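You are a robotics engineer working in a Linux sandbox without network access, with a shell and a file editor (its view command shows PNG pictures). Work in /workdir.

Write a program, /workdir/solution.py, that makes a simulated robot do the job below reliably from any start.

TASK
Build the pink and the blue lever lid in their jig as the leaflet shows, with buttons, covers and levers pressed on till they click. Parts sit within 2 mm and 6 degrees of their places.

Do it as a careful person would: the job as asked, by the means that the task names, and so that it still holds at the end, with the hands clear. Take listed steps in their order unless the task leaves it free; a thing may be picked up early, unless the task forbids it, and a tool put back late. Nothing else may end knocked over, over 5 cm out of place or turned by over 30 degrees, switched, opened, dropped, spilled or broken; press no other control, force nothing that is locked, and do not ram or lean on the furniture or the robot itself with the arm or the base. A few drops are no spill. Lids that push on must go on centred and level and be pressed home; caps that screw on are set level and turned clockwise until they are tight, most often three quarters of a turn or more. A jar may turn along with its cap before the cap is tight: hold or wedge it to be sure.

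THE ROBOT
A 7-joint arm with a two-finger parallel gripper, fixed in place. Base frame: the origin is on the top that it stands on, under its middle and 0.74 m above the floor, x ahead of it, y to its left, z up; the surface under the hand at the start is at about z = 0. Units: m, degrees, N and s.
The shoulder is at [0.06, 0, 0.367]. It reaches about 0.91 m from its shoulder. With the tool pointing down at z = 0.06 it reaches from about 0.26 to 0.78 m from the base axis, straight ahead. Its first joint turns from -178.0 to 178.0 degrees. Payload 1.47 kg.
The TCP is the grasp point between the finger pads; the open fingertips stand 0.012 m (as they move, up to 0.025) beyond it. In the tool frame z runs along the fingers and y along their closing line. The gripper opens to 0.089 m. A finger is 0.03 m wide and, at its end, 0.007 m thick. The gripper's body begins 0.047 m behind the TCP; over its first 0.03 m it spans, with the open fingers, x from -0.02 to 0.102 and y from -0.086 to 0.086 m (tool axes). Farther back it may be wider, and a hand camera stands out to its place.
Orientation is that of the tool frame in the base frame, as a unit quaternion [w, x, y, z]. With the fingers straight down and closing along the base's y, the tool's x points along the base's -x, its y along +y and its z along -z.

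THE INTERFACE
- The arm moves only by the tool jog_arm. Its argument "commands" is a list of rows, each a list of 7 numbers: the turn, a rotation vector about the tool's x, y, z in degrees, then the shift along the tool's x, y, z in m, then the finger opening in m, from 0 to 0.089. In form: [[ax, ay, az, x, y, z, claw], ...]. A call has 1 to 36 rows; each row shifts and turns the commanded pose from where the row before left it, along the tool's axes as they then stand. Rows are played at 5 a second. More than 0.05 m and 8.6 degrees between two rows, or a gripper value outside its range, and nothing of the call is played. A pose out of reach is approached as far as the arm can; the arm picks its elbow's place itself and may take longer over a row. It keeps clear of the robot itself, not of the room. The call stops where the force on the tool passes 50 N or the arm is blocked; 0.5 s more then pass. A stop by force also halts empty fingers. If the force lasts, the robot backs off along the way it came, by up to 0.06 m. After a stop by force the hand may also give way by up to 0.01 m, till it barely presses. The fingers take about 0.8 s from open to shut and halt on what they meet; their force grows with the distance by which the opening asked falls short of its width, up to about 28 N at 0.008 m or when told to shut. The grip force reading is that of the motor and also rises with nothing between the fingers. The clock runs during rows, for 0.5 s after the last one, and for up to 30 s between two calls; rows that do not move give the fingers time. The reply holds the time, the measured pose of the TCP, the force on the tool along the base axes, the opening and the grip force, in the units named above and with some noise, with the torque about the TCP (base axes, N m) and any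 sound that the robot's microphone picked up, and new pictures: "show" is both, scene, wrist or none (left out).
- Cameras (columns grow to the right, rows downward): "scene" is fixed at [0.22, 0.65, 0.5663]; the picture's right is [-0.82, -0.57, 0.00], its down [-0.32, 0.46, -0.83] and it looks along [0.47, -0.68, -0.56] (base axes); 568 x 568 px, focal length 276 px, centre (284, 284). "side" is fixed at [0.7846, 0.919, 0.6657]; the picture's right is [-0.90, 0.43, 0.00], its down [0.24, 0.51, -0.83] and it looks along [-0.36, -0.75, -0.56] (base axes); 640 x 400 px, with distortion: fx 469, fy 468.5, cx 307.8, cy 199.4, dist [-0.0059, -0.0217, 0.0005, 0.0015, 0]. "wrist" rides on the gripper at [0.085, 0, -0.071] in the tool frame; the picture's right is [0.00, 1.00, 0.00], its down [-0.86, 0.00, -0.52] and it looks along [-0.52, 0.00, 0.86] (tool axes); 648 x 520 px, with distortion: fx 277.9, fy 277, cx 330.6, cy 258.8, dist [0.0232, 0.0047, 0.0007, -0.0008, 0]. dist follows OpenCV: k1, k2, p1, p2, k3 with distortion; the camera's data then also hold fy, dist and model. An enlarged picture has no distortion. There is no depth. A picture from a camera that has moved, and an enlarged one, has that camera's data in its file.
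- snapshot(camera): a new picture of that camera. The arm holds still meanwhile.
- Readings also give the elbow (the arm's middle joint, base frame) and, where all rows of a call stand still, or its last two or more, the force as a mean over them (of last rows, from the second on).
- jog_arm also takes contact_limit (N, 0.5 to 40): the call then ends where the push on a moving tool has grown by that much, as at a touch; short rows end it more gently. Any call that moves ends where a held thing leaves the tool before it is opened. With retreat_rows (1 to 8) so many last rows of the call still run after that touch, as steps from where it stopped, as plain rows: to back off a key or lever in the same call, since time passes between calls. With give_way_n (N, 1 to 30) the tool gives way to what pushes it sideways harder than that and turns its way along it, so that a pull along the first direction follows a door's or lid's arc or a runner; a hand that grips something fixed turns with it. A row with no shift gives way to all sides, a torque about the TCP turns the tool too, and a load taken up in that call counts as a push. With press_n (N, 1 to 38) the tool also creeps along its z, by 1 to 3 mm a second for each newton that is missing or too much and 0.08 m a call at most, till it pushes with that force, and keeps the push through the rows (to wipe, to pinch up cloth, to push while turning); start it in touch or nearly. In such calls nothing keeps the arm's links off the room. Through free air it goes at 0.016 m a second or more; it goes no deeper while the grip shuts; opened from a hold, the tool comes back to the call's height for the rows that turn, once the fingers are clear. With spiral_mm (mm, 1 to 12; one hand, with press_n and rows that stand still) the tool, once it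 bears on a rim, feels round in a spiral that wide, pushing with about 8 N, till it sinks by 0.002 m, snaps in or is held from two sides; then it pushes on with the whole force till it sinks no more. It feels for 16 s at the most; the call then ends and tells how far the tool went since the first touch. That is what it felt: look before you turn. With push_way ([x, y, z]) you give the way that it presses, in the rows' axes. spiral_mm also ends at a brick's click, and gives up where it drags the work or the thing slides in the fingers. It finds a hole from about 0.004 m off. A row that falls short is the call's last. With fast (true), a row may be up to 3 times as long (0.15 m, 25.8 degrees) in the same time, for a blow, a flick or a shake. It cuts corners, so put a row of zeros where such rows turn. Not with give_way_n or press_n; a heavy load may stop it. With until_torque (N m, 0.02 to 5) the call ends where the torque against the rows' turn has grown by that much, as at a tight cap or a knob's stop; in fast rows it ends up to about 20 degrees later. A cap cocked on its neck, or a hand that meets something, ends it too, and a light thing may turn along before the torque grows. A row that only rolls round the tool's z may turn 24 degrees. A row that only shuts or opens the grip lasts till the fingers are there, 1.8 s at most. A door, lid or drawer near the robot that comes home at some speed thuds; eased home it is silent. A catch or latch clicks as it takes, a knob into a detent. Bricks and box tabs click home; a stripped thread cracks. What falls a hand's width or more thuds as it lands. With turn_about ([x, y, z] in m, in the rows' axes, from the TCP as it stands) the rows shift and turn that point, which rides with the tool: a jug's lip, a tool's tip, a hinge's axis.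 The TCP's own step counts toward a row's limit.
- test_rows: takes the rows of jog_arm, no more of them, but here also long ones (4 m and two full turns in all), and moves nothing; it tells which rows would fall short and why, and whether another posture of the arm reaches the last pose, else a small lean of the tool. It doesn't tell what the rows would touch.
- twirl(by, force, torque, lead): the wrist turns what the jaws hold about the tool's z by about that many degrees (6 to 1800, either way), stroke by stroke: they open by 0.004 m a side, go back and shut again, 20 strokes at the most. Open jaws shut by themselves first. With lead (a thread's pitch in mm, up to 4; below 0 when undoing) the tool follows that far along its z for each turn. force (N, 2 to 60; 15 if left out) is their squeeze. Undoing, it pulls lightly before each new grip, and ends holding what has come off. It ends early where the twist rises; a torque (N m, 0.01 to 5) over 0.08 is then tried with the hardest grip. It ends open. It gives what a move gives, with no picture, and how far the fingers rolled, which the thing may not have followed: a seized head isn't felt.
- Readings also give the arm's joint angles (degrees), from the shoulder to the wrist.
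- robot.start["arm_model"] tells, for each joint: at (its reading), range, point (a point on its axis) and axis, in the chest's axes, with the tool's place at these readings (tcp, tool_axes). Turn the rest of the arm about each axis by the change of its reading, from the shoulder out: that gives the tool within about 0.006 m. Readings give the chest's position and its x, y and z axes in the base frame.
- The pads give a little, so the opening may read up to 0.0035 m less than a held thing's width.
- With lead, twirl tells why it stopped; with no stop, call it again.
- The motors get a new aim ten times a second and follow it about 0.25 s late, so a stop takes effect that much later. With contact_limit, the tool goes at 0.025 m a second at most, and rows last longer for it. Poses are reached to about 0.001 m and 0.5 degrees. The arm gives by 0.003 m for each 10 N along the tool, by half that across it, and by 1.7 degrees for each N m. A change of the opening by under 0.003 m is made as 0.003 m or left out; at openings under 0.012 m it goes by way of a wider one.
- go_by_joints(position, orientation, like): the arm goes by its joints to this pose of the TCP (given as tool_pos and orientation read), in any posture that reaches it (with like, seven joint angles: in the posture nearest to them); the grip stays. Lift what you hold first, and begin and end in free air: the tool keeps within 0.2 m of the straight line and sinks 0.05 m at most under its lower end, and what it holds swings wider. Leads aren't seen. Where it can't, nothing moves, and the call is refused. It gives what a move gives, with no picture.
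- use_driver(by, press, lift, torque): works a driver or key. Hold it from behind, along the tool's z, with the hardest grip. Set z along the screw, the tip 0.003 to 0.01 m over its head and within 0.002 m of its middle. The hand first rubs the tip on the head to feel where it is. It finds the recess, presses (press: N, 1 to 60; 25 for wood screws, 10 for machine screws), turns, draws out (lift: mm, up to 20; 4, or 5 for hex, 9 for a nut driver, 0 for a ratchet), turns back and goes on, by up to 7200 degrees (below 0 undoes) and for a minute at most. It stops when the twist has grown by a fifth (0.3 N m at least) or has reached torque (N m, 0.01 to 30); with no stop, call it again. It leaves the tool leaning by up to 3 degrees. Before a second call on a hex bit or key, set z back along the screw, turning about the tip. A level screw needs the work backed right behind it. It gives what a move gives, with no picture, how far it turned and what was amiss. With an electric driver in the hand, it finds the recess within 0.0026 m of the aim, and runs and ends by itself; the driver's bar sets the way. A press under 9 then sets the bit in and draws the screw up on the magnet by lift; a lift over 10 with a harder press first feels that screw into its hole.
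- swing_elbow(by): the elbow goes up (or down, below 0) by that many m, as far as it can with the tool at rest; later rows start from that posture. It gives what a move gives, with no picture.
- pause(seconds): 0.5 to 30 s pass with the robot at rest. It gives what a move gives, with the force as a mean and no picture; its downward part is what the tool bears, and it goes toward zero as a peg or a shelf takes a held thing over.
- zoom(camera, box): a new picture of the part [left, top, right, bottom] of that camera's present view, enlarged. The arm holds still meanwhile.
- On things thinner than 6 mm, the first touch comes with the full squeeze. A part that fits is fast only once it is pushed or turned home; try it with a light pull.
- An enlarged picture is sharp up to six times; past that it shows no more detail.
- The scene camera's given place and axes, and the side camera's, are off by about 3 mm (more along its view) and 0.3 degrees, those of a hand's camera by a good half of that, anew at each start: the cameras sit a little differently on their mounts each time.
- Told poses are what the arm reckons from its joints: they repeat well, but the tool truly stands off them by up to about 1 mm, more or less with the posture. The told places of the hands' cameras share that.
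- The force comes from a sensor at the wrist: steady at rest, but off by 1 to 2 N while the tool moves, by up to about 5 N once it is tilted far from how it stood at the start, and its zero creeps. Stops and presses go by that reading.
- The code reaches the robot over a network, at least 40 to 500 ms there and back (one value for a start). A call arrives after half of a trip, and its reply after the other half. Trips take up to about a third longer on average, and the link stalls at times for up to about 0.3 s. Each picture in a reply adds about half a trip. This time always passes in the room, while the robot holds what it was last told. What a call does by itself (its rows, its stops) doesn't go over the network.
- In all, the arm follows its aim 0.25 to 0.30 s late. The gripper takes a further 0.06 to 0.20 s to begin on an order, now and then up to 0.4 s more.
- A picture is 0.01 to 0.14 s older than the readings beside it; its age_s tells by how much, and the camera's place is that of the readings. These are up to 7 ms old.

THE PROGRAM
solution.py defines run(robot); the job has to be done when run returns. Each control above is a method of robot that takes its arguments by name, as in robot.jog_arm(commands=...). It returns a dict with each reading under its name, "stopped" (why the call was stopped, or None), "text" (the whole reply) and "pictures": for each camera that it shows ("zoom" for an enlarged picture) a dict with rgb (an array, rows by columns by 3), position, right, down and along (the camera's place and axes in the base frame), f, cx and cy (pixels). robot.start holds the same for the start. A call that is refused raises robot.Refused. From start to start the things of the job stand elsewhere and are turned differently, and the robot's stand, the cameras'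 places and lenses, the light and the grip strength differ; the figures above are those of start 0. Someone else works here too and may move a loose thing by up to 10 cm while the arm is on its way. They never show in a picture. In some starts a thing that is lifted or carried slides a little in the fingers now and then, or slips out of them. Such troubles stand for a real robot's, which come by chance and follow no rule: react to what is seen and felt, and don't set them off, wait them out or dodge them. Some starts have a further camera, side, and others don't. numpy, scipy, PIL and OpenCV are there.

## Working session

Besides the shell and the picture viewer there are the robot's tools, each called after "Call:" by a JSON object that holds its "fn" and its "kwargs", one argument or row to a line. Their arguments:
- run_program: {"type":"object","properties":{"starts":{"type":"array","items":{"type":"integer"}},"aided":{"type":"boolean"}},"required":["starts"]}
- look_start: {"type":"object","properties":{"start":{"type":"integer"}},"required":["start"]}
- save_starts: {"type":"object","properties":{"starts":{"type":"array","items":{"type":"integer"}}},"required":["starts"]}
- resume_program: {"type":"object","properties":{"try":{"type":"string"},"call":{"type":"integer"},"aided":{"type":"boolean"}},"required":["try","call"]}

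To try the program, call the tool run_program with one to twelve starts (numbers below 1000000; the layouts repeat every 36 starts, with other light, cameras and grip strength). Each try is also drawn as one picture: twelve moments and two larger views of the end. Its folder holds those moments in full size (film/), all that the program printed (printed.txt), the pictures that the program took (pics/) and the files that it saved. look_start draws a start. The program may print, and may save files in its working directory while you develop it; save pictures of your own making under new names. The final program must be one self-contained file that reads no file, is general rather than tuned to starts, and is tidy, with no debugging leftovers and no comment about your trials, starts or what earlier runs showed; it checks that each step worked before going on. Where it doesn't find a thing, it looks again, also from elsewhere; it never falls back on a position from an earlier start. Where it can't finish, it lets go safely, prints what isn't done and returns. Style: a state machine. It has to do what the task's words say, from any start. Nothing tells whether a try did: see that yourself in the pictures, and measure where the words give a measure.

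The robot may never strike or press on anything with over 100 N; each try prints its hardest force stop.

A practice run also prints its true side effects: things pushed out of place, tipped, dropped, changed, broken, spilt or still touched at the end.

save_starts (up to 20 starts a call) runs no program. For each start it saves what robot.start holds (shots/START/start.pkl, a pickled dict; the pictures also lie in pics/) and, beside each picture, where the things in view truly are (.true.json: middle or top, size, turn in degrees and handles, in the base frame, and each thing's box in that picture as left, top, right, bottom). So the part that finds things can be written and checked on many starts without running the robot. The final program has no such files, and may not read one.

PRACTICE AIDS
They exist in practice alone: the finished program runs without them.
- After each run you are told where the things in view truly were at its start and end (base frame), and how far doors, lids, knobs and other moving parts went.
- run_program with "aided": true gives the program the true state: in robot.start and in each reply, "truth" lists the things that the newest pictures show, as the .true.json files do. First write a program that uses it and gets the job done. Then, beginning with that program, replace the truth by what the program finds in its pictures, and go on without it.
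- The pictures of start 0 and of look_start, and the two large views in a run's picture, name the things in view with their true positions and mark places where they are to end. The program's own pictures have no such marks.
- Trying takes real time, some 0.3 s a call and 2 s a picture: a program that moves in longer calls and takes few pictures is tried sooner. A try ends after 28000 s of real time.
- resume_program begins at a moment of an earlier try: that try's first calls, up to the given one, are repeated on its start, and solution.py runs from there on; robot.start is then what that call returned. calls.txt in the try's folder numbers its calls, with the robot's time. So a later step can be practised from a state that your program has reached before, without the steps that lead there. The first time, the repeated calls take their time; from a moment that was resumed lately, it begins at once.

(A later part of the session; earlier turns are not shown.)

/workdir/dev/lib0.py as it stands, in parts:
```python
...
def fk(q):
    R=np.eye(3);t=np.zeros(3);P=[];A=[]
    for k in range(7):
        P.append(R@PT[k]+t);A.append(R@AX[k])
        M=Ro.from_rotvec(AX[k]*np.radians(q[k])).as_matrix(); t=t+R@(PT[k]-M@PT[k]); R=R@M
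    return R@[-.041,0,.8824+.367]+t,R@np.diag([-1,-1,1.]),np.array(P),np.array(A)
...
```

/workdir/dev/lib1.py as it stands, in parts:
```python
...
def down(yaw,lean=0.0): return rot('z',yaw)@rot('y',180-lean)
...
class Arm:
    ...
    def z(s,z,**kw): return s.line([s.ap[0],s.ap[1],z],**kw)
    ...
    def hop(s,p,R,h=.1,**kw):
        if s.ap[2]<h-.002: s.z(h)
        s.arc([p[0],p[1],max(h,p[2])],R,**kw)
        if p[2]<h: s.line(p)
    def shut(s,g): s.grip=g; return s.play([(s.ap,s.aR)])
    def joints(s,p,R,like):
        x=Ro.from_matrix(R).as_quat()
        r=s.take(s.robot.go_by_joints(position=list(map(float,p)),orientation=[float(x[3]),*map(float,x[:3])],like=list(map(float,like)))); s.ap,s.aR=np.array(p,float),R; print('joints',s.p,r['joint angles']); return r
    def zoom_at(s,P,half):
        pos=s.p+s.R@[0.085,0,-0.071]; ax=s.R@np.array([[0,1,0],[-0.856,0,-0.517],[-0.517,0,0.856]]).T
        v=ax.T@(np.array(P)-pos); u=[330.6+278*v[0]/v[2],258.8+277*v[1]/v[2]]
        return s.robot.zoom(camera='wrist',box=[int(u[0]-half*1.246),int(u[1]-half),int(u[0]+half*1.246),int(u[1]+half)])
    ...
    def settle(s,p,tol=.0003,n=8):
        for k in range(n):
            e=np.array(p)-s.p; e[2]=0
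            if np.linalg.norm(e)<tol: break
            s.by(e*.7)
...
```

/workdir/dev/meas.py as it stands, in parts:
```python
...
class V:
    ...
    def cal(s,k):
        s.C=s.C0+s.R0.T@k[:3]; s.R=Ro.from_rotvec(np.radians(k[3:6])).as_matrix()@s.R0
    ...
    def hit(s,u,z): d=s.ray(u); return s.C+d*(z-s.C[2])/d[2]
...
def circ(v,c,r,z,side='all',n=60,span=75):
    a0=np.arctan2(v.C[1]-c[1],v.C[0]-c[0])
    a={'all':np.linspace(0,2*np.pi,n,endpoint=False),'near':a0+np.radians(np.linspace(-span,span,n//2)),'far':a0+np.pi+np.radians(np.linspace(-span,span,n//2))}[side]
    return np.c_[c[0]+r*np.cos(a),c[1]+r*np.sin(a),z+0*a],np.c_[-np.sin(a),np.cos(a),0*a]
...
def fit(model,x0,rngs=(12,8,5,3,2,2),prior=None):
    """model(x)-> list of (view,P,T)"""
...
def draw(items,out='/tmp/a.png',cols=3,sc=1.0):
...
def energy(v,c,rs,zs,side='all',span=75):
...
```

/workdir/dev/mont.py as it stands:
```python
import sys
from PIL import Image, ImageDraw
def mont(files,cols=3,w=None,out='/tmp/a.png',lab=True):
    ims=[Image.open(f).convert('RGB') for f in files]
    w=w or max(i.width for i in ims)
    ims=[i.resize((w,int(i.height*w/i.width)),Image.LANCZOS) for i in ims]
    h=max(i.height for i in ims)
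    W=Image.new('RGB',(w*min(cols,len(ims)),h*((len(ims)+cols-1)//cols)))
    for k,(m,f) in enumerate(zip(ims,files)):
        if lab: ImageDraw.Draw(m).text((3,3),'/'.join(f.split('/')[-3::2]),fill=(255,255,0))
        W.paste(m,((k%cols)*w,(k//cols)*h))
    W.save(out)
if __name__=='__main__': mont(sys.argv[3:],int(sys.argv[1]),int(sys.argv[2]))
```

Call:
{"fn": "run_program", "kwargs": {
  "starts": [0],
  "aided": true
}}

```text
start 0: the program ran to its end; ended at 174 s after 113 calls; force stops 0; side effects: none; picture: runs/006_start0/film.png
truly, at the start (base frame, m): lid valve middle [0.65, 0.378, 0.023], turned -139.0 degrees; valve seal middle [0.38, 0.101, 0.006], turned 64.0 degrees; lid stopper middle [0.519, 0.257, 0.012], turned 29.0 degrees; valve spring middle [0.729, 0.387, 0.008], turned 50.0 degrees; lid valve middle [0.511, 0.139, 0.023], turned -179.0 degrees; valve seal middle [0.432, 0.152, 0.006], turned -2.0 degrees; lid stopper middle [0.333, -0.265, 0.012], turned -71.0 degrees; valve spring middle [0.289, 0.047, 0.008], turned -4.0 degrees; valve button middle [0.484, 0.306, 0.006], turned 60.0 degrees; lid cover middle [0.762, 0.223, 0.014], turned -172.0 degrees; lid lever middle [0.555, 0.38, 0.005], turned -49.0 degrees; valve button middle [0.439, 0.02, 0.006], turned -149.0 degrees; lid cover middle [0.323, -0.031, 0.014], turned 142.0 degrees; lid lever middle [0.466, 0.062, 0.005], turned -44.0 degrees; leaflet middle [0.593, -0.013, 0.133], turned -135.0 degrees
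truly, at the end (base frame, m): lid valve middle [0.65, 0.378, 0.023], turned -139.0 degrees; valve seal middle [0.35, 0.032, 0.006], turned 57.0 degrees; lid stopper middle [0.519, 0.257, 0.012], turned 28.0 degrees; valve spring middle [0.729, 0.387, 0.008], turned 50.0 degrees; lid valve middle [0.511, 0.139, 0.023], turned -179.0 degrees; valve seal middle [0.432, 0.152, 0.006], turned -2.0 degrees; lid stopper middle [0.333, -0.265, 0.012], turned -71.0 degrees; valve spring middle [0.289, 0.047, 0.008], turned -4.0 degrees; valve button middle [0.484, 0.307, 0.006], turned 53.0 degrees; lid cover middle [0.762, 0.223, 0.014], turned -172.0 degrees; lid lever middle [0.556, 0.38, 0.005], turned -50.0 degrees; valve button middle [0.439, 0.02, 0.006], turned -149.0 degrees; lid cover middle [0.323, -0.031, 0.014], turned 142.0 degrees; lid lever middle [0.466, 0.062, 0.005], turned -44.0 degrees; leaflet middle [0.593, -0.013, 0.133], turned -135.0 degrees
260.0]", 'the forearm leant on something, up to 19 N', 'hardest press of base, trunk or arm so far: 103 N', 'stops so far: 3', 'stopped in row 2: the arm was blocked (forearm on something outside); the commanded pose is now the measured one']
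t158 [0.2693 0.4499 0.3994] err [-0.7 -0.1 -0.6] F [-0.1, 0.7, -0.4] gap 0.06 27.8 [173 -41 -82  98 -41  89  35] ["joints allow a turn about the tool's z of: [160.0, -210.0]", 'hardest press of base, trunk or arm so far: 103 N', 'stops so far: 3']
t160 [0.2686 0.55   0.4889] err [-1.4  0.  -1.1] F [0.1, 1.2, -0.7] gap 0.06 27.8 [151 -35 -68 122 -93  37  74] ["joints allow a turn about the tool's z of: [100.0, -240.0]", 'hardest press of base, trunk or arm so far: 103 N', 'stops so far: 3']
t162 [0.268  0.5503 0.4893] err [-2.   0.3 -0.7] F [0.4, 1.2, -1.0] gap 0.06 28.2 [ 155  -40  -75  137 -166   59  130] ["joints allow a turn about the tool's z of: [80.0, -340.0]", 'hardest press of base, trunk or arm so far: 103 N', 'stops so far: 3']
t166 [0.2688 0.4501 0.399 ] err [-1.2  0.1 -1. ] F [-0.1, 0.5, -0.4] gap 0.06 27.6 [171 -34 -85  99 -34  85  30] ["joints allow a turn about the tool's z of: [160.0, -210.0]", 'hardest press of base, trunk or arm so far: 103 N', 'stops so far: 3']
t170 [ 0.3338 -0.0193  0.1584] err [10.8 11.7  8.4] F [-0.2, 0.8, -0.4] gap 0.06 27.2 [ 62 -54 -76 162 -65  59  76] ["joints allow a turn about the tool's z of: [180.0, -260.0]", 'the forearm leant on something, up to 82 N', 'hardest press of base, trunk or arm so far: 103 N', 'stops so far: 4', 'stopped in row 16: the arm was blocked (forearm on something outside); the commanded pose is now the measured one']
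t172 [ 0.3229 -0.0314  0.0283] err [-0.1 -0.4 -0.2] F [-0.3, 0.5, 0.0] gap 0.06 27.7 [  86  -53 -118  157 -100   45   91] ["joints allow a turn about the tool's z of: [90.0, -270.0]", 'the forearm leant on something, up to 8 N', 'hardest press of base, trunk or arm so far: 103 N', 'stops so far: 4']
t173 [ 0.3226 -0.0312  0.0284] err [-0.4 -0.2 -0.1] F [-0.2, 0.5, -0.1] gap 0.0888 0.0 [  86  -53 -118  157 -100   45   92] ['mean force: [-0.23, 0.45, -0.22]', "joints allow a turn about the tool's z of: [90.0, -270.0]", 'hardest press of base, trunk or arm so far: 103 N', 'stops so far: 4']
t174 [ 0.3225 -0.0311  0.1002] err [-0.5 -0.1  0.2] F [-0.4, 0.5, -0.2] gap 0.0888 0.1 [ 68 -45 -94 164 -78  46  79] ["joints allow a turn about the tool's z of: [130.0, -250.0]", 'hardest press of base, trunk or arm so far: 103 N', 'stops so far: 4']
```

```bash
cd /workdir; python3 dev/mont.py 6 310 runs/006_start0/pics/*_zoom.png
```

```text
(no output)
```

View /tmp/a.png

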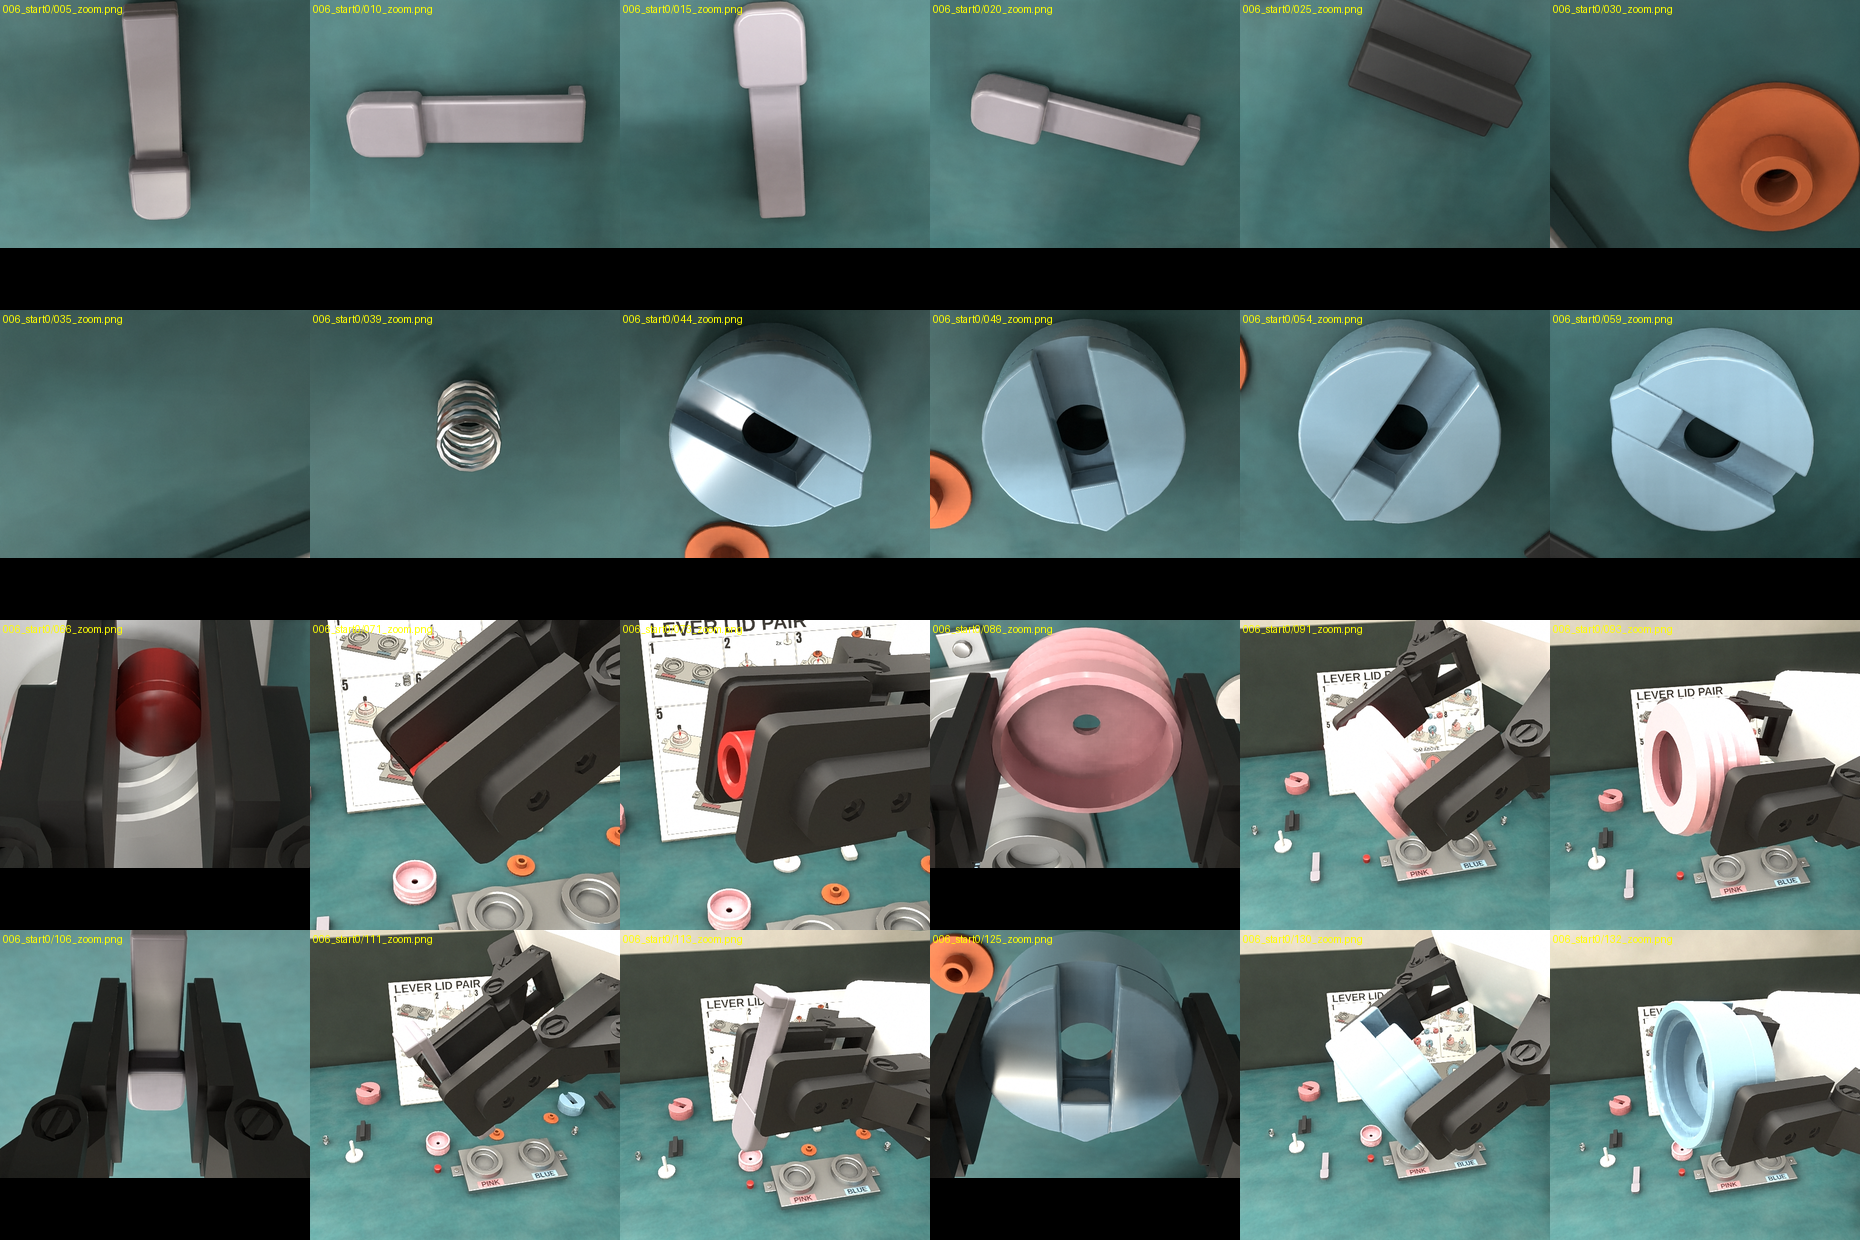

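```bash
cd /workdir; P=runs/006_start0/pics; python3 dev/mont.py 3 600 $P/049_zoom.png $P/054_zoom.png $P/125_zoom.png $P/132_zoom.png $P/113_zoom.png $P/020_zoom.png; grep -n "leant" runs/006_start0/printed.txt | cut -c1-260 | head -4
```

```text
77:t149 [ 0.3373 -0.024   0.0989] err [14.3  7.  -1.1] F [-0.3, 0.5, -0.2] gap 0.0888 0.1 [ 73 -56 -96 160 -83  57  88] ["joints allow a turn about the tool's z of: [90.0, -260.0]", 'the forearm leant on something, up to 103 N', 'hardest press of base, trunk o
80:t153 [ 0.3249 -0.0301  0.0915] err [  1.9   0.9 -28.5] F [-0.3, 0.4, -0.2] gap 0.06 27.8 [ 70 -54 -97 162 -86  54  87] ["joints allow a turn about the tool's z of: [90.0, -260.0]", 'the forearm leant on something, up to 24 N', 'hardest press of base, trunk 
81:t154 [ 0.3258 -0.0295  0.0954] err [   0.9    0.6 -204.6] F [-0.2, 0.5, -0.2] gap 0.06 26.9 [ 70 -54 -96 163 -84  54  86] ["joints allow a turn about the tool's z of: [90.0, -260.0]", 'the forearm leant on something, up to 19 N', 'hardest press of base, tru
86:t170 [ 0.3338 -0.0193  0.1584] err [10.8 11.7  8.4] F [-0.2, 0.8, -0.4] gap 0.06 27.2 [ 62 -54 -76 162 -65  59  76] ["joints allow a turn about the tool's z of: [180.0, -260.0]", 'the forearm leant on something, up to 82 N', 'hardest press of base, trunk or
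```

View /tmp/a.png

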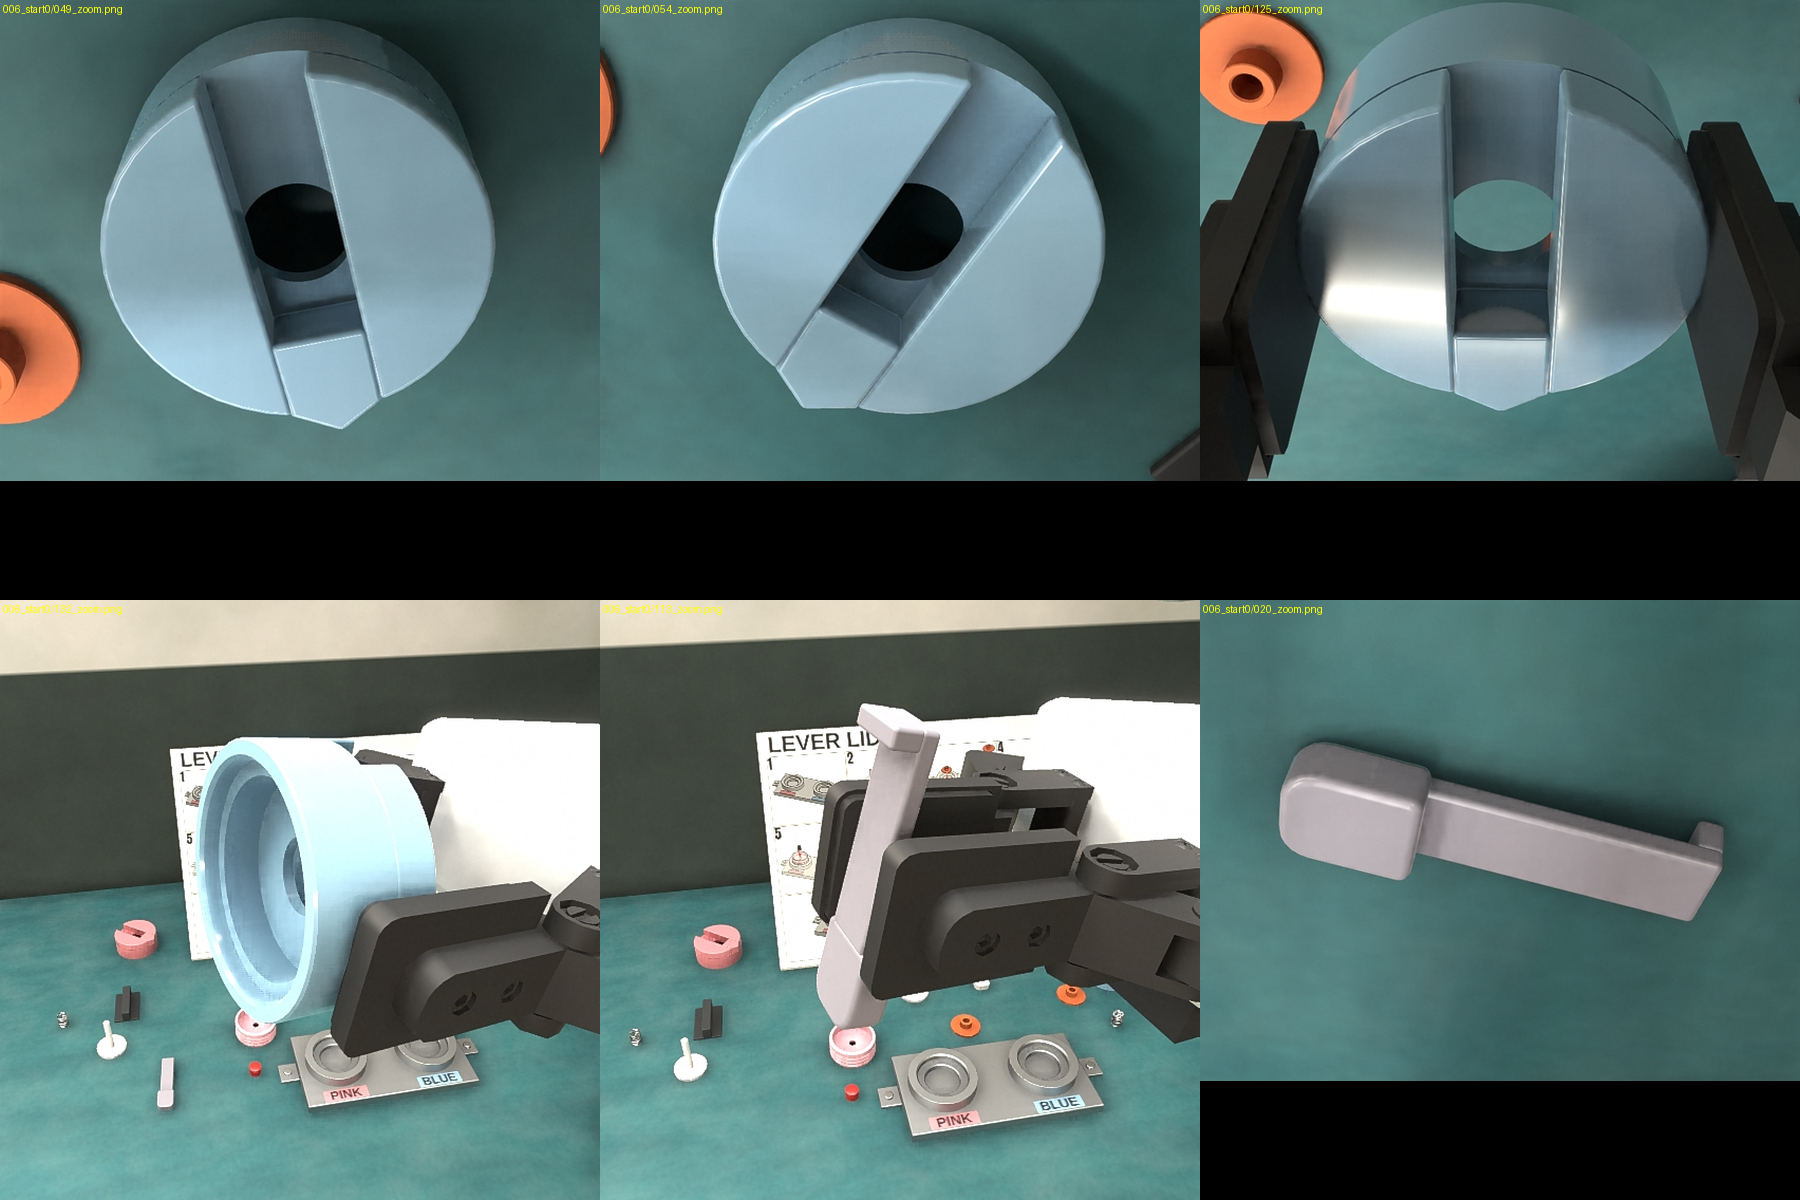

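```bash
cd /workdir; python3 - <<'E'
import sys; sys.path.insert(0,'dev')
from lib0 import *
for q in ([73,-56,-96,160,-83,57,88],[62,-54,-76,162,-65,59,76],[86,-53,-118,157,-100,45,91]):
    p,R,P,A=fk(q); print(p,P[3],P[4],P[6])
from meas import V
v=V('/workdir/start0/pics/000_scene.png')
for u in [(455,262),(108,294),(490,308),(448,404),(567,458),(500,362)]: print(u,v.hit(u,0),v.hit(u,30),v.hit(u,100))
E
ls runs/006_start0/film; python3 dev/mont.py 3 560 runs/006_start0/film/09* runs/006_start0/film/10* runs/006_start0/film/11*
```

```text
[ 0.3363 -0.0283  0.0969] [ 0.038  -0.2505  0.5263] [ 0.2871 -0.0821  0.3446] [ 0.3366 -0.0261  0.2467]
[ 0.3381 -0.0167  0.1619] [-0.0028 -0.2266  0.5495] [ 0.2777 -0.0702  0.4072] [ 0.3358 -0.0184  0.3117]
[ 0.326  -0.0304  0.0291] [ 0.0889 -0.2515  0.5236] [ 0.2815 -0.0948  0.2751] [ 0.3235 -0.0304  0.1789]
(455, 262) [ 205.31 -561.82    0.  ] [ 206.09 -497.62   30.  ] [ 207.9  -347.83  100.  ]
(108, 294) [1153.38  365.67    0.  ] [1103.93  380.73   30.  ] [988.56 415.87 100.  ]
(490, 308) [  68.44 -296.      0.  ] [  76.47 -245.88   30.  ] [  95.21 -128.95  100.  ]
(448, 404) [123.55 149.48   0.  ] [128.66 176.    30.  ] [140.58 237.86 100.  ]
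(567, 458) [-79.38 142.9    0.  ] [-63.52 169.76  30.  ] [-26.51 232.45 100.  ]
(500, 362) [ 33.45 -55.26   0.  ] [ 43.33 -17.89  30.  ] [ 66.39  69.28 100.  ]
00_0s.png
01_13s.png
02_29s.png
03_41s.png
04_52s.png
05_69s.png
06_84s.png
07_102s.png
08_116s.png
09_131s.png
10_158s.png
11_174s.png
```

View /tmp/a.png

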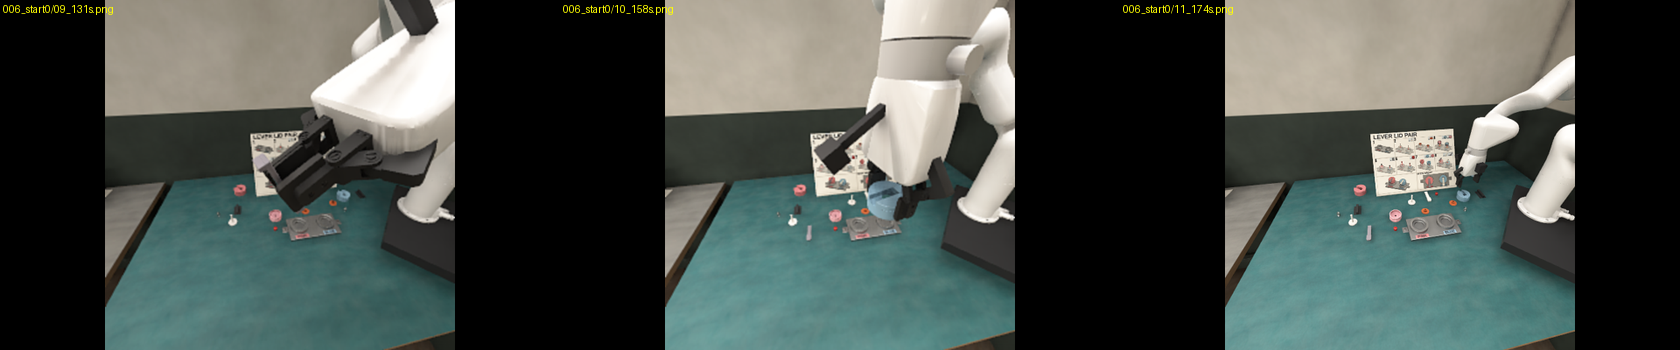

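```bash
cd /workdir; cat > /tmp/p.py <<'E'
import sys; sys.path.insert(0,'/workdir/dev')
from meas import *
from scipy.ndimage import maximum_filter
K=np.array([-.65,0.0,-0.6,0.01,-.09,.08])
def L(run,i): v=V(f'/workdir/runs/{run:03d}_start0/pics/{i:03d}_zoom.png'); v.cal(K); return v
def scan(name,v,c,circles,rmax,zmax):
    c0=max((sum(energy(v,(c[0]+dx,c[1]+dy),[r],[z],s).sum() for r,z,s in circles),dx,dy) for dx in np.arange(-2,2.1,.25) for dy in np.arange(-2,2.1,.25))
    c=np.array(c)+c0[1:]
    n=len(circles)
    def model(x): return [(v,*circ(v,x[:2],x[2+i],circles[0][1] if i==0 else x[1+n+i],s)) for i,(r,z,s) in enumerate(circles)]
    x=fit(model,[*c,*[r for r,z,s in circles],*[z for r,z,s in circles[1:]]],rngs=(8,6,4,3,2)); print(name,x)
    rs=np.arange(1.5,rmax,.15); zs=np.arange(-1.5,zmax,.15)
    for side in ('far','near'):
        E=energy(v,x[:2],rs,zs,side,85)
        print('  ',side,[(float(rs[j].round(1)),float(zs[i].round(1)),int(E[i,j])) for i,j in np.argwhere((E==maximum_filter(E,7))&(E>E.max()*.16))])
    return model(x)
o=[]
o+=scan('valve',L(3,18),(511,139),[(17.5,3,'all'),(3,45,'all')],19,48)
o+=scan('seal',L(3,22),(432,152),[(7,11,'all'),(17,2.5,'all'),(4,11,'all')],19,13)
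o+=scan('button',L(3,13),(484,306),[(7,10,'all'),(7,0,'near')],9,13)
o+=scan('stopper',L(3,8),(519,257),[(22.6,24,'all'),(25,21.1,'all'),(3.85,11.8,'all')],27,26)
o+=scan('spring',L(6,39),(289,47),[(6,16,'far'),(6,0.5,'near')],8,19)
o+=scan('cover',L(6,49),(323,-31),[(30,26.5,'far'),(8,18,'near'),(30,0,'near')],32,29)
draw(o,sc=.8)
E
time python3 /tmp/p.py
```

```text
med res 0.215 n 113
valve [510.69 139.38  17.17   2.51  44.37]
   far [(17.2, 2.8, 98), (3.4, 43.3, 101)]
   near [(17.2, -0.2, 58), (3.0, 2.2, 15), (3.4, 3.0, 16), (17.2, 3.1, 96), (3.4, 43.3, 40), (2.4, 44.2, 27)]
med res 0.127 n 175
seal [430.32 152.57   6.71  16.62   3.8    3.36  10.94]
   far [(1.5, 0.1, 13), (1.5, 0.9, 12), (16.6, 3.3, 63), (1.5, 4.2, 19), (6.9, 7.0, 11), (3.9, 10.8, 56), (9.6, 11.5, 10)]
   near [(16.6, 1.0, 20), (16.6, 3.4, 52), (1.5, 3.9, 20), (1.5, 7.8, 42), (3.7, 10.8, 90), (6.7, 11.1, 38)]
med res 0.099 n 90
button [482.91 304.92   6.8    6.81   0.29]
   far [(1.5, -1.2, 9), (6.7, 10.0, 52)]
   near [(1.5, -0.0, 9), (6.7, 0.1, 12), (2.7, 1.8, 9), (1.5, 2.5, 16), (2.5, 4.0, 14), (3.9, 5.8, 14), (4.6, 6.9, 14), (6.3, 6.9, 13), (6.7, 8.1, 17), (6.7, 9.9, 43)]
med res 0.118 n 162
stopper [518.33 256.87  22.69  24.9    3.84  21.71  12.42]
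   far [(1.5, 5.5, 27), (3.9, 10.6, 57), (3.9, 12.3, 121), (1.5, 15.4, 41), (25.8, 18.7, 25), (24.9, 19.6, 24), (24.7, 21.9, 101), (21.9, 22.6, 119), (20.8, 25.8, 25)]
   near [(24.9, 3.0, 48), (1.5, 9.1, 53), (3.7, 12.3, 152), (24.9, 21.7, 55), (21.9, 22.6, 43), (24.0, 22.6, 63)]
med res 0.287 n 30
spring [ 267.57  146.07  156.31   13.29 -185.44]
   far [(7.5, -1.4, 0), (2.2, -0.9, 0), (4.2, -0.8, 0), (3.3, -0.0, 0), (5.2, 0.4, 0), (6.0, 0.4, 0), (6.6, 0.6, 0), (7.3, 2.5, 0), (5.1, 3.0, 0), (6.7, 3.0, 0), (5.1, 4.8, 0), (4.0, 5.4, 0), (6.6, 6.6, 0), (4.9, 7.6, 0), (7.6, 8.4, 0), (6.6, 8.8, 0), (3.9, 9.0, 0), (4.9, 9.1, 0), (6.6, 10.5, 0), (3.3, 10.8, 0), (5.2, 10.8, 0), (4.8, 12.3, 0), (2.4, 14.1, 0), (3.7, 14.7, 0), (4.8, 14.7, 0), (6.7, 16.2, 0), (4.8, 16.5, 0), (7.3, 16.5, 0), (5.4, 16.8, 0), (4.6, 18.7, 0), (2.4, 18.9, 0), (3.6, 18.9, 0), (5.4, 18.9, 0), (7.2, 18.9, 0)]
   near [(4.2, -1.5, 0), (5.4, -1.5, 0), (6.1, -1.5, 0), (6.7, -1.5, 0), (7.8, -1.5, 0), (3.3, -0.6, 0), (6.1, -0.3, 0), (2.2, 0.3, 0), (5.2, 0.3, 0), (7.3, 0.6, 0), (7.9, 0.9, 0), (6.7, 1.8, 0), (5.2, 1.9, 0), (3.3, 2.4, 0), (7.6, 2.5, 0), (4.0, 2.7, 0), (6.7, 3.0, 0), (7.8, 4.5, 0), (6.7, 5.1, 0), (7.6, 6.4, 0), (4.9, 7.8, 0), (4.9, 8.7, 0), (3.3, 9.0, 0), (3.9, 9.6, 0), (6.6, 9.6, 0), (7.5, 9.7, 0), (2.4, 10.0, 0), (6.4, 11.1, 0), (5.5, 11.2, 0), (7.8, 11.5, 0), (3.3, 12.0, 0), (4.8, 12.3, 0), (4.8, 13.5, 0), (5.5, 13.5, 0), (3.7, 14.1, 0), (7.3, 14.8, 0), (4.8, 15.7, 0), (7.2, 17.4, 0), (2.4, 18.9, 0), (4.8, 18.9, 0), (7.6, 18.9, 0)]
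med res 0.29 n 57
cover [326.94 -32.92  28.79   7.24  29.32  22.8    8.19]
   far [(10.2, 11.7, 13), (7.8, 16.2, 23), (8.4, 18.0, 25), (7.0, 20.4, 20), (4.6, 24.4, 13), (8.4, 24.7, 10), (8.2, 25.3, 10), (28.9, 26.2, 64), (3.4, 26.4, 14), (7.9, 27.0, 11), (2.5, 27.9, 14)]
   near [(23.4, -1.4, 6), (23.8, -0.0, 6), (29.2, 1.2, 23), (1.5, 1.8, 24), (24.6, 2.2, 6), (25.0, 3.7, 6), (29.4, 6.1, 5), (4.3, 7.9, 14), (26.4, 8.2, 7), (29.2, 9.4, 5), (5.4, 10.0, 13), (29.2, 10.9, 5), (6.4, 12.4, 29), (29.2, 12.4, 5), (27.7, 12.6, 9), (6.7, 13.0, 28), (7.2, 14.1, 29), (28.2, 14.1, 9), (29.4, 14.5, 5), (28.6, 15.7, 10), (6.6, 16.2, 6), (8.5, 17.1, 34), (6.7, 17.7, 6), (29.2, 17.7, 17), (6.9, 19.5, 7), (29.2, 21.4, 6), (7.0, 22.3, 9), (12.4, 25.8, 7), (7.3, 26.2, 6), (28.9, 26.7, 19), (12.9, 26.8, 6), (28.8, 28.3, 20), (7.8, 28.9, 6)]
real	1m8.414s
user	1m8.329s
sys	0m0.111s
```

View /tmp/a.png

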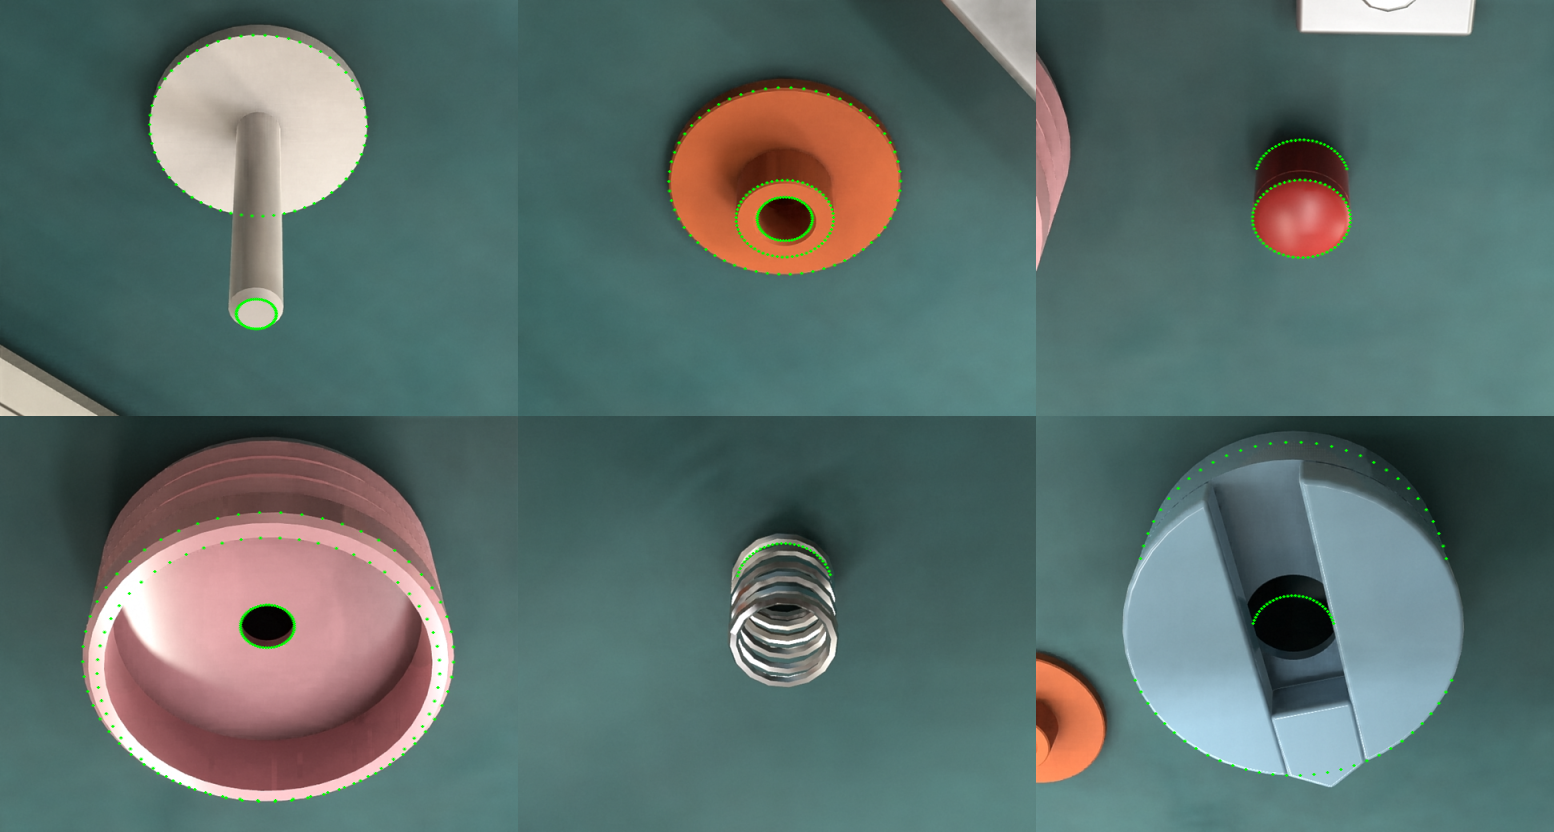

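```bash
cd /workdir; cat >> dev/lib1.py <<'E'
def tip(g): return .012+.055*(np.sqrt(1-(.6448-(.089-g)/.11)**2)-.7644)
def pick(a,P,yaw,tz,w,op=None,h=.11):
    a.hop([P[0],P[1],tz+tip(w)],down(yaw),grip=op or min(.089,w+.025),h=h); a.settle([P[0],P[1],0]); a.shut(0); a.shut(0)
    off=np.array([P[0],P[1],0])-a.p; off=a.R.T@off; off[1]=0; a.z(h); return off
E
cat > /tmp/m.py <<'E'
def run(robot):
    a=Arm(robot); N=np.array([.33359,.16993,0])
    a.joints([0.40,0.25,0.33],down(220),[40,-15,0,132,0,63,0])
    def put(off,yaw,z0,z1,lim=4):
        R=down(yaw); p=N-R@off
        a.hop([p[0],p[1],z0],R,h=.11); a.settle(p); a.zoom_at(a.p+[0,0,-.025],70)
        print('DOWN'); a.z(z1,step=.003,contact_limit=lim); a.shut(a.grip)
    def leave(g):
        a.shut(g); a.z(.11); a.zoom_at(N+[0,0,.03],70)
    print('VALVE'); off=pick(a,[.5112,.1394],-45,.025,.007); put(off,-45,.07,.052); leave(.02)
    print('SEAL'); off=pick(a,[.4315,.1525],-45,.004,.014); put(off,-45,.088,.040); leave(.02)
    print('STOPPER'); a.hop([.333,0,.12],down(170)); off=pick(a,[.333,-.265],140,.012,.051); a.hop([.3,0,.12],down(170)); put(off,180,.095,.045); leave(.07)
    print('SPRING'); off=pick(a,[.289,.047],180,.003,.012); put(off,180,.086,.055); leave(.017)
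E
cat dev/lib1.py /tmp/m.py > solution.py
```

```text
(no output)
```

Call:
{"fn": "run_program", "kwargs": {
  "starts": [0],
  "aided": true
}}

```text
start 0: the program ran to its end; ended at 106 s after 88 calls; force stops 0; side effects: none; picture: runs/007_start0/film.png
truly, at the start (base frame, m): lid valve middle [0.65, 0.378, 0.023], turned -139.0 degrees; valve seal middle [0.38, 0.101, 0.006], turned 64.0 degrees; lid stopper middle [0.519, 0.257, 0.012], turned 29.0 degrees; valve spring middle [0.729, 0.387, 0.008], turned 50.0 degrees; lid valve middle [0.511, 0.139, 0.023], turned -179.0 degrees; valve seal middle [0.432, 0.152, 0.006], turned -2.0 degrees; lid stopper middle [0.333, -0.265, 0.012], turned -71.0 degrees; valve spring middle [0.289, 0.047, 0.008], turned -4.0 degrees; valve button middle [0.484, 0.306, 0.006], turned 60.0 degrees; lid cover middle [0.762, 0.223, 0.014], turned -172.0 degrees; lid lever middle [0.555, 0.38, 0.005], turned -49.0 degrees; valve button middle [0.439, 0.02, 0.006], turned -149.0 degrees; lid cover middle [0.323, -0.031, 0.014], turned 142.0 degrees; lid lever middle [0.466, 0.062, 0.005], turned -44.0 degrees; leaflet middle [0.593, -0.013, 0.133], turned -135.0 degrees
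truly, at the end (base frame, m): lid valve middle [0.65, 0.378, 0.023], turned -139.0 degrees; valve seal middle [0.38, 0.101, 0.006], turned 64.0 degrees; lid stopper middle [0.519, 0.257, 0.012], turned 29.0 degrees; valve spring middle [0.729, 0.387, 0.008], turned 50.0 degrees; lid valve middle [0.333, 0.17, 0.035], turned -180.0 degrees; valve seal middle [0.333, 0.17, 0.022], turned 0.0 degrees; lid stopper middle [0.333, 0.17, 0.032], turned -32.0 degrees; valve spring middle [0.333, 0.17, 0.041], turned -3.0 degrees; valve button middle [0.484, 0.306, 0.006], turned 60.0 degrees; lid cover middle [0.762, 0.223, 0.014], turned -172.0 degrees; lid lever middle [0.555, 0.38, 0.005], turned -49.0 degrees; valve button middle [0.439, 0.02, 0.006], turned -149.0 degrees; lid cover middle [0.323, -0.031, 0.014], turned 142.0 degrees; lid lever middle [0.466, 0.062, 0.005], turned -44.0 degrees; leaflet middle [0.596, -0.021, 0.133], turned -133.0 degrees
 20  11 171  19 -11  -3] ["joints allow a turn about the tool's z of: [240.0, -260.0]"]
t90 [0.2881 0.0466 0.0273] err [-0.2  0.2 -0.6] F [-0.4, 0.2, 0.0] gap 0.0125 27.4 [  5  20  11 171  19 -11  -3] ['mean force: [-0.29, 0.26, 0.04]', "joints allow a turn about the tool's z of: [240.0, -260.0]"]
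t91 [0.2881 0.0466 0.0273] err [-0.2  0.2 -0.6] F [-0.3, 0.3, 0.0] gap 0.0125 28.1 [  5  20  11 171  19 -11  -3] ['mean force: [-0.28, 0.26, 0.04]', "joints allow a turn about the tool's z of: [240.0, -260.0]"]
t93 [0.2882 0.0469 0.1105] err [-0.1  0.5  0.5] F [-0.1, 0.7, 0.1] gap 0.0125 28.1 [ 22 -13 -14 176 -10  17  18] ["joints allow a turn about the tool's z of: [180.0, -230.0]"]
t95 [0.3333 0.1692 0.1104] err [ 0.8 -0.7  0.4] F [-0.2, 0.2, 0.0] gap 0.0125 27.7 [ 36   2  -4 159   1  18  31] ["joints allow a turn about the tool's z of: [140.0, -200.0]"]
t96 [0.3332 0.1703 0.0857] err [ 0.7  0.4 -0.3] F [-0.1, -0.1, -0.1] gap 0.0125 27.3 [ 36   8  -3 159   3  13  30] ["joints allow a turn about the tool's z of: [190.0, -260.0]"]
t97 [0.3331 0.1701 0.0857] err [ 1.1  0.4 -0.3] F [-0.2, 0.0, 0.0] gap 0.0125 27.8 [ 36   8  -3 159   3  13  30] ["joints allow a turn about the tool's z of: [190.0, -260.0]"]
t98 [0.3322 0.1697 0.0856] err [ 0.7  0.1 -0.4] F [-0.3, 0.2, 0.0] gap 0.0125 27.5 [ 36   8  -3 159   3  13  30] ["joints allow a turn about the tool's z of: [190.0, -260.0]"]
t99 [0.3323 0.1698 0.0857] err [ 0.6  0.1 -0.3] F [-0.2, 0.1, 0.1] gap 0.0125 27.7 [ 36   8  -3 159   3  13  30] ["joints allow a turn about the tool's z of: [190.0, -260.0]"]
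DOWN
t102 [0.3326 0.1701 0.0601] err [0.9 0.4 5.1] F [-0.1, 0.3, 0.3] gap 0.0125 27.6 [ 34  15  -2 158   5   7  28] ["joints allow a turn about the tool's z of: [190.0, -260.0]", "stopped in row 11: the force on the tool changed by as much as was asked; the commanded pose now lies on the row's line, as far along as the tool got"]
t103 [0.3326 0.17   0.0601] err [ 0.  -0.1  0. ] F [-0.1, 0.2, 0.2] gap 0.0125 28.0 [ 34  15  -2 158   5   7  28] ['mean force: [-0.23, 0.21, 0.31]', "joints allow a turn about the tool's z of: [190.0, -260.0]"]
t104 [0.3326 0.17   0.06  ] err [ 0.  -0.1 -0.1] F [-0.3, 0.2, 0.0] gap 0.0163 0.0 [ 34  15  -2 158   5   7  28] ['mean force: [-0.23, 0.24, 0.09]', "joints allow a turn about the tool's z of: [190.0, -260.0]"]
t106 [0.3317 0.1694 0.1101] err [-0.9 -0.7  0.1] F [-0.3, 0.4, -0.2] gap 0.0163 0.1 [ 36   2  -4 160   1  18  31] ["joints allow a turn about the tool's z of: [140.0, -200.0]"]
```

```bash
cd /workdir; python3 dev/mont.py 4 450 runs/007_start0/pics/*_zoom.png; grep -A4 DOWN runs/007_start0/printed.txt | cut -c1-330
```

```text
DOWN
t24 [0.334  0.1695 0.0681] err [-0.  -0.4 16.1] F [-0.2, 0.0, 0.7] gap 0.0067 27.8 [  35   13   -2  158    3    9 -105] ["joints allow a turn about the tool's z of: [330.0, -120.0]", "stopped in row 3: the force on the tool changed by as much as was asked; the commanded pose now lies on the row's line, as far along as the tool g
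t24 [0.3339 0.1694 0.068 ] err [-0.1 -0.1 -0.1] F [-0.1, 0.0, 0.5] gap 0.0067 27.8 [  35   13   -2  158    3    9 -105] ['mean force: [-0.13, 0.05, 0.36]', "joints allow a turn about the tool's z of: [330.0, -120.0]"]
t26 [0.3339 0.1694 0.068 ] err [-0.1 -0.1 -0.1] F [0.0, 0.1, 0.2] gap 0.02 0.1 [  35   13   -2  158    3    9 -105] ['mean force: [-0.06, 0.03, 0.26]', "joints allow a turn about the tool's z of: [330.0, -120.0]"]
t27 [0.3335 0.1691 0.1098] err [-0.5 -0.4 -0.2] F [0.0, 0.1, 0.0] gap 0.02 0.1 [  35    2   -3  159    0   18 -103] ["joints allow a turn about the tool's z of: [280.0, -70.0]"]
--
DOWN
t44 [0.3331 0.1699 0.0855] err [-0.2  0.7 45.5] F [-0.3, 0.1, 0.3] gap 0.0136 28.1 [  34    8   -2  159    1   13 -104] ["joints allow a turn about the tool's z of: [320.0, -120.0]", "stopped in row 3: the force on the tool changed by as much as was asked; the commanded pose now lies on the row's line, as far along as the tool g
t45 [0.3333 0.17   0.0857] err [0.2 0.1 0.2] F [-0.1, 0.1, 0.3] gap 0.0136 28.0 [  34    8   -2  159    1   13 -104] ['mean force: [-0.14, -0.01, 0.23]', "joints allow a turn about the tool's z of: [320.0, -120.0]"]
t47 [0.3333 0.17   0.0856] err [0.2 0.1 0.1] F [-0.1, 0.0, 0.1] gap 0.0195 0.1 [  34    8   -2  159    1   13 -104] ['mean force: [-0.15, -0.01, 0.19]', "joints allow a turn about the tool's z of: [320.0, -120.0]"]
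t48 [0.3328 0.1698 0.1103] err [-0.3 -0.1  0.3] F [-0.5, 0.0, 0.0] gap 0.0195 0.0 [  34    2   -2  160    0   18 -103] ["joints allow a turn about the tool's z of: [280.0, -70.0]"]
--
DOWN
t76 [0.3332 0.1696 0.0536] err [ 0.4 -0.6  8.6] F [-0.5, 0.3, 0.3] gap 0.0504 27.3 [ 31  16   0 158  -3   6  34] ["joints allow a turn about the tool's z of: [190.0, -260.0]", "stopped in row 16: the force on the tool changed by as much as was asked; the commanded pose now lies on the row's line, as far along as the tool got"]
t76 [0.3332 0.1695 0.0536] err [ 0.  -0.1  0. ] F [-0.4, 0.2, 0.2] gap 0.0504 27.3 [ 31  16   0 158  -3   6  34] ['mean force: [-0.37, 0.17, 0.11]', "joints allow a turn about the tool's z of: [190.0, -260.0]"]
t78 [0.3339 0.1701 0.0533] err [ 0.7  0.5 -0.3] F [-0.5, 0.1, 0.0] gap 0.0704 0.0 [ 31  17   0 158  -3   6  34] ['mean force: [-0.46, 0.03, 0.06]', "joints allow a turn about the tool's z of: [190.0, -260.0]"]
t79 [0.3327 0.1693 0.1099] err [-0.5 -0.3 -0.1] F [-0.2, 0.0, 0.0] gap 0.0704 0.1 [ 30   2   2 160  -1  18  33] ["joints allow a turn about the tool's z of: [140.0, -210.0]"]
--
DOWN
t102 [0.3326 0.1701 0.0601] err [0.9 0.4 5.1] F [-0.1, 0.3, 0.3] gap 0.0125 27.6 [ 34  15  -2 158   5   7  28] ["joints allow a turn about the tool's z of: [190.0, -260.0]", "stopped in row 11: the force on the tool changed by as much as was asked; the commanded pose now lies on the row's line, as far along as the tool got"]
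t103 [0.3326 0.17   0.0601] err [ 0.  -0.1  0. ] F [-0.1, 0.2, 0.2] gap 0.0125 28.0 [ 34  15  -2 158   5   7  28] ['mean force: [-0.23, 0.21, 0.31]', "joints allow a turn about the tool's z of: [190.0, -260.0]"]
t104 [0.3326 0.17   0.06  ] err [ 0.  -0.1 -0.1] F [-0.3, 0.2, 0.0] gap 0.0163 0.0 [ 34  15  -2 158   5   7  28] ['mean force: [-0.23, 0.24, 0.09]', "joints allow a turn about the tool's z of: [190.0, -260.0]"]
t106 [0.3317 0.1694 0.1101] err [-0.9 -0.7  0.1] F [-0.3, 0.4, -0.2] gap 0.0163 0.1 [ 36   2  -4 160   1  18  31] ["joints allow a turn about the tool's z of: [140.0, -200.0]"]
```

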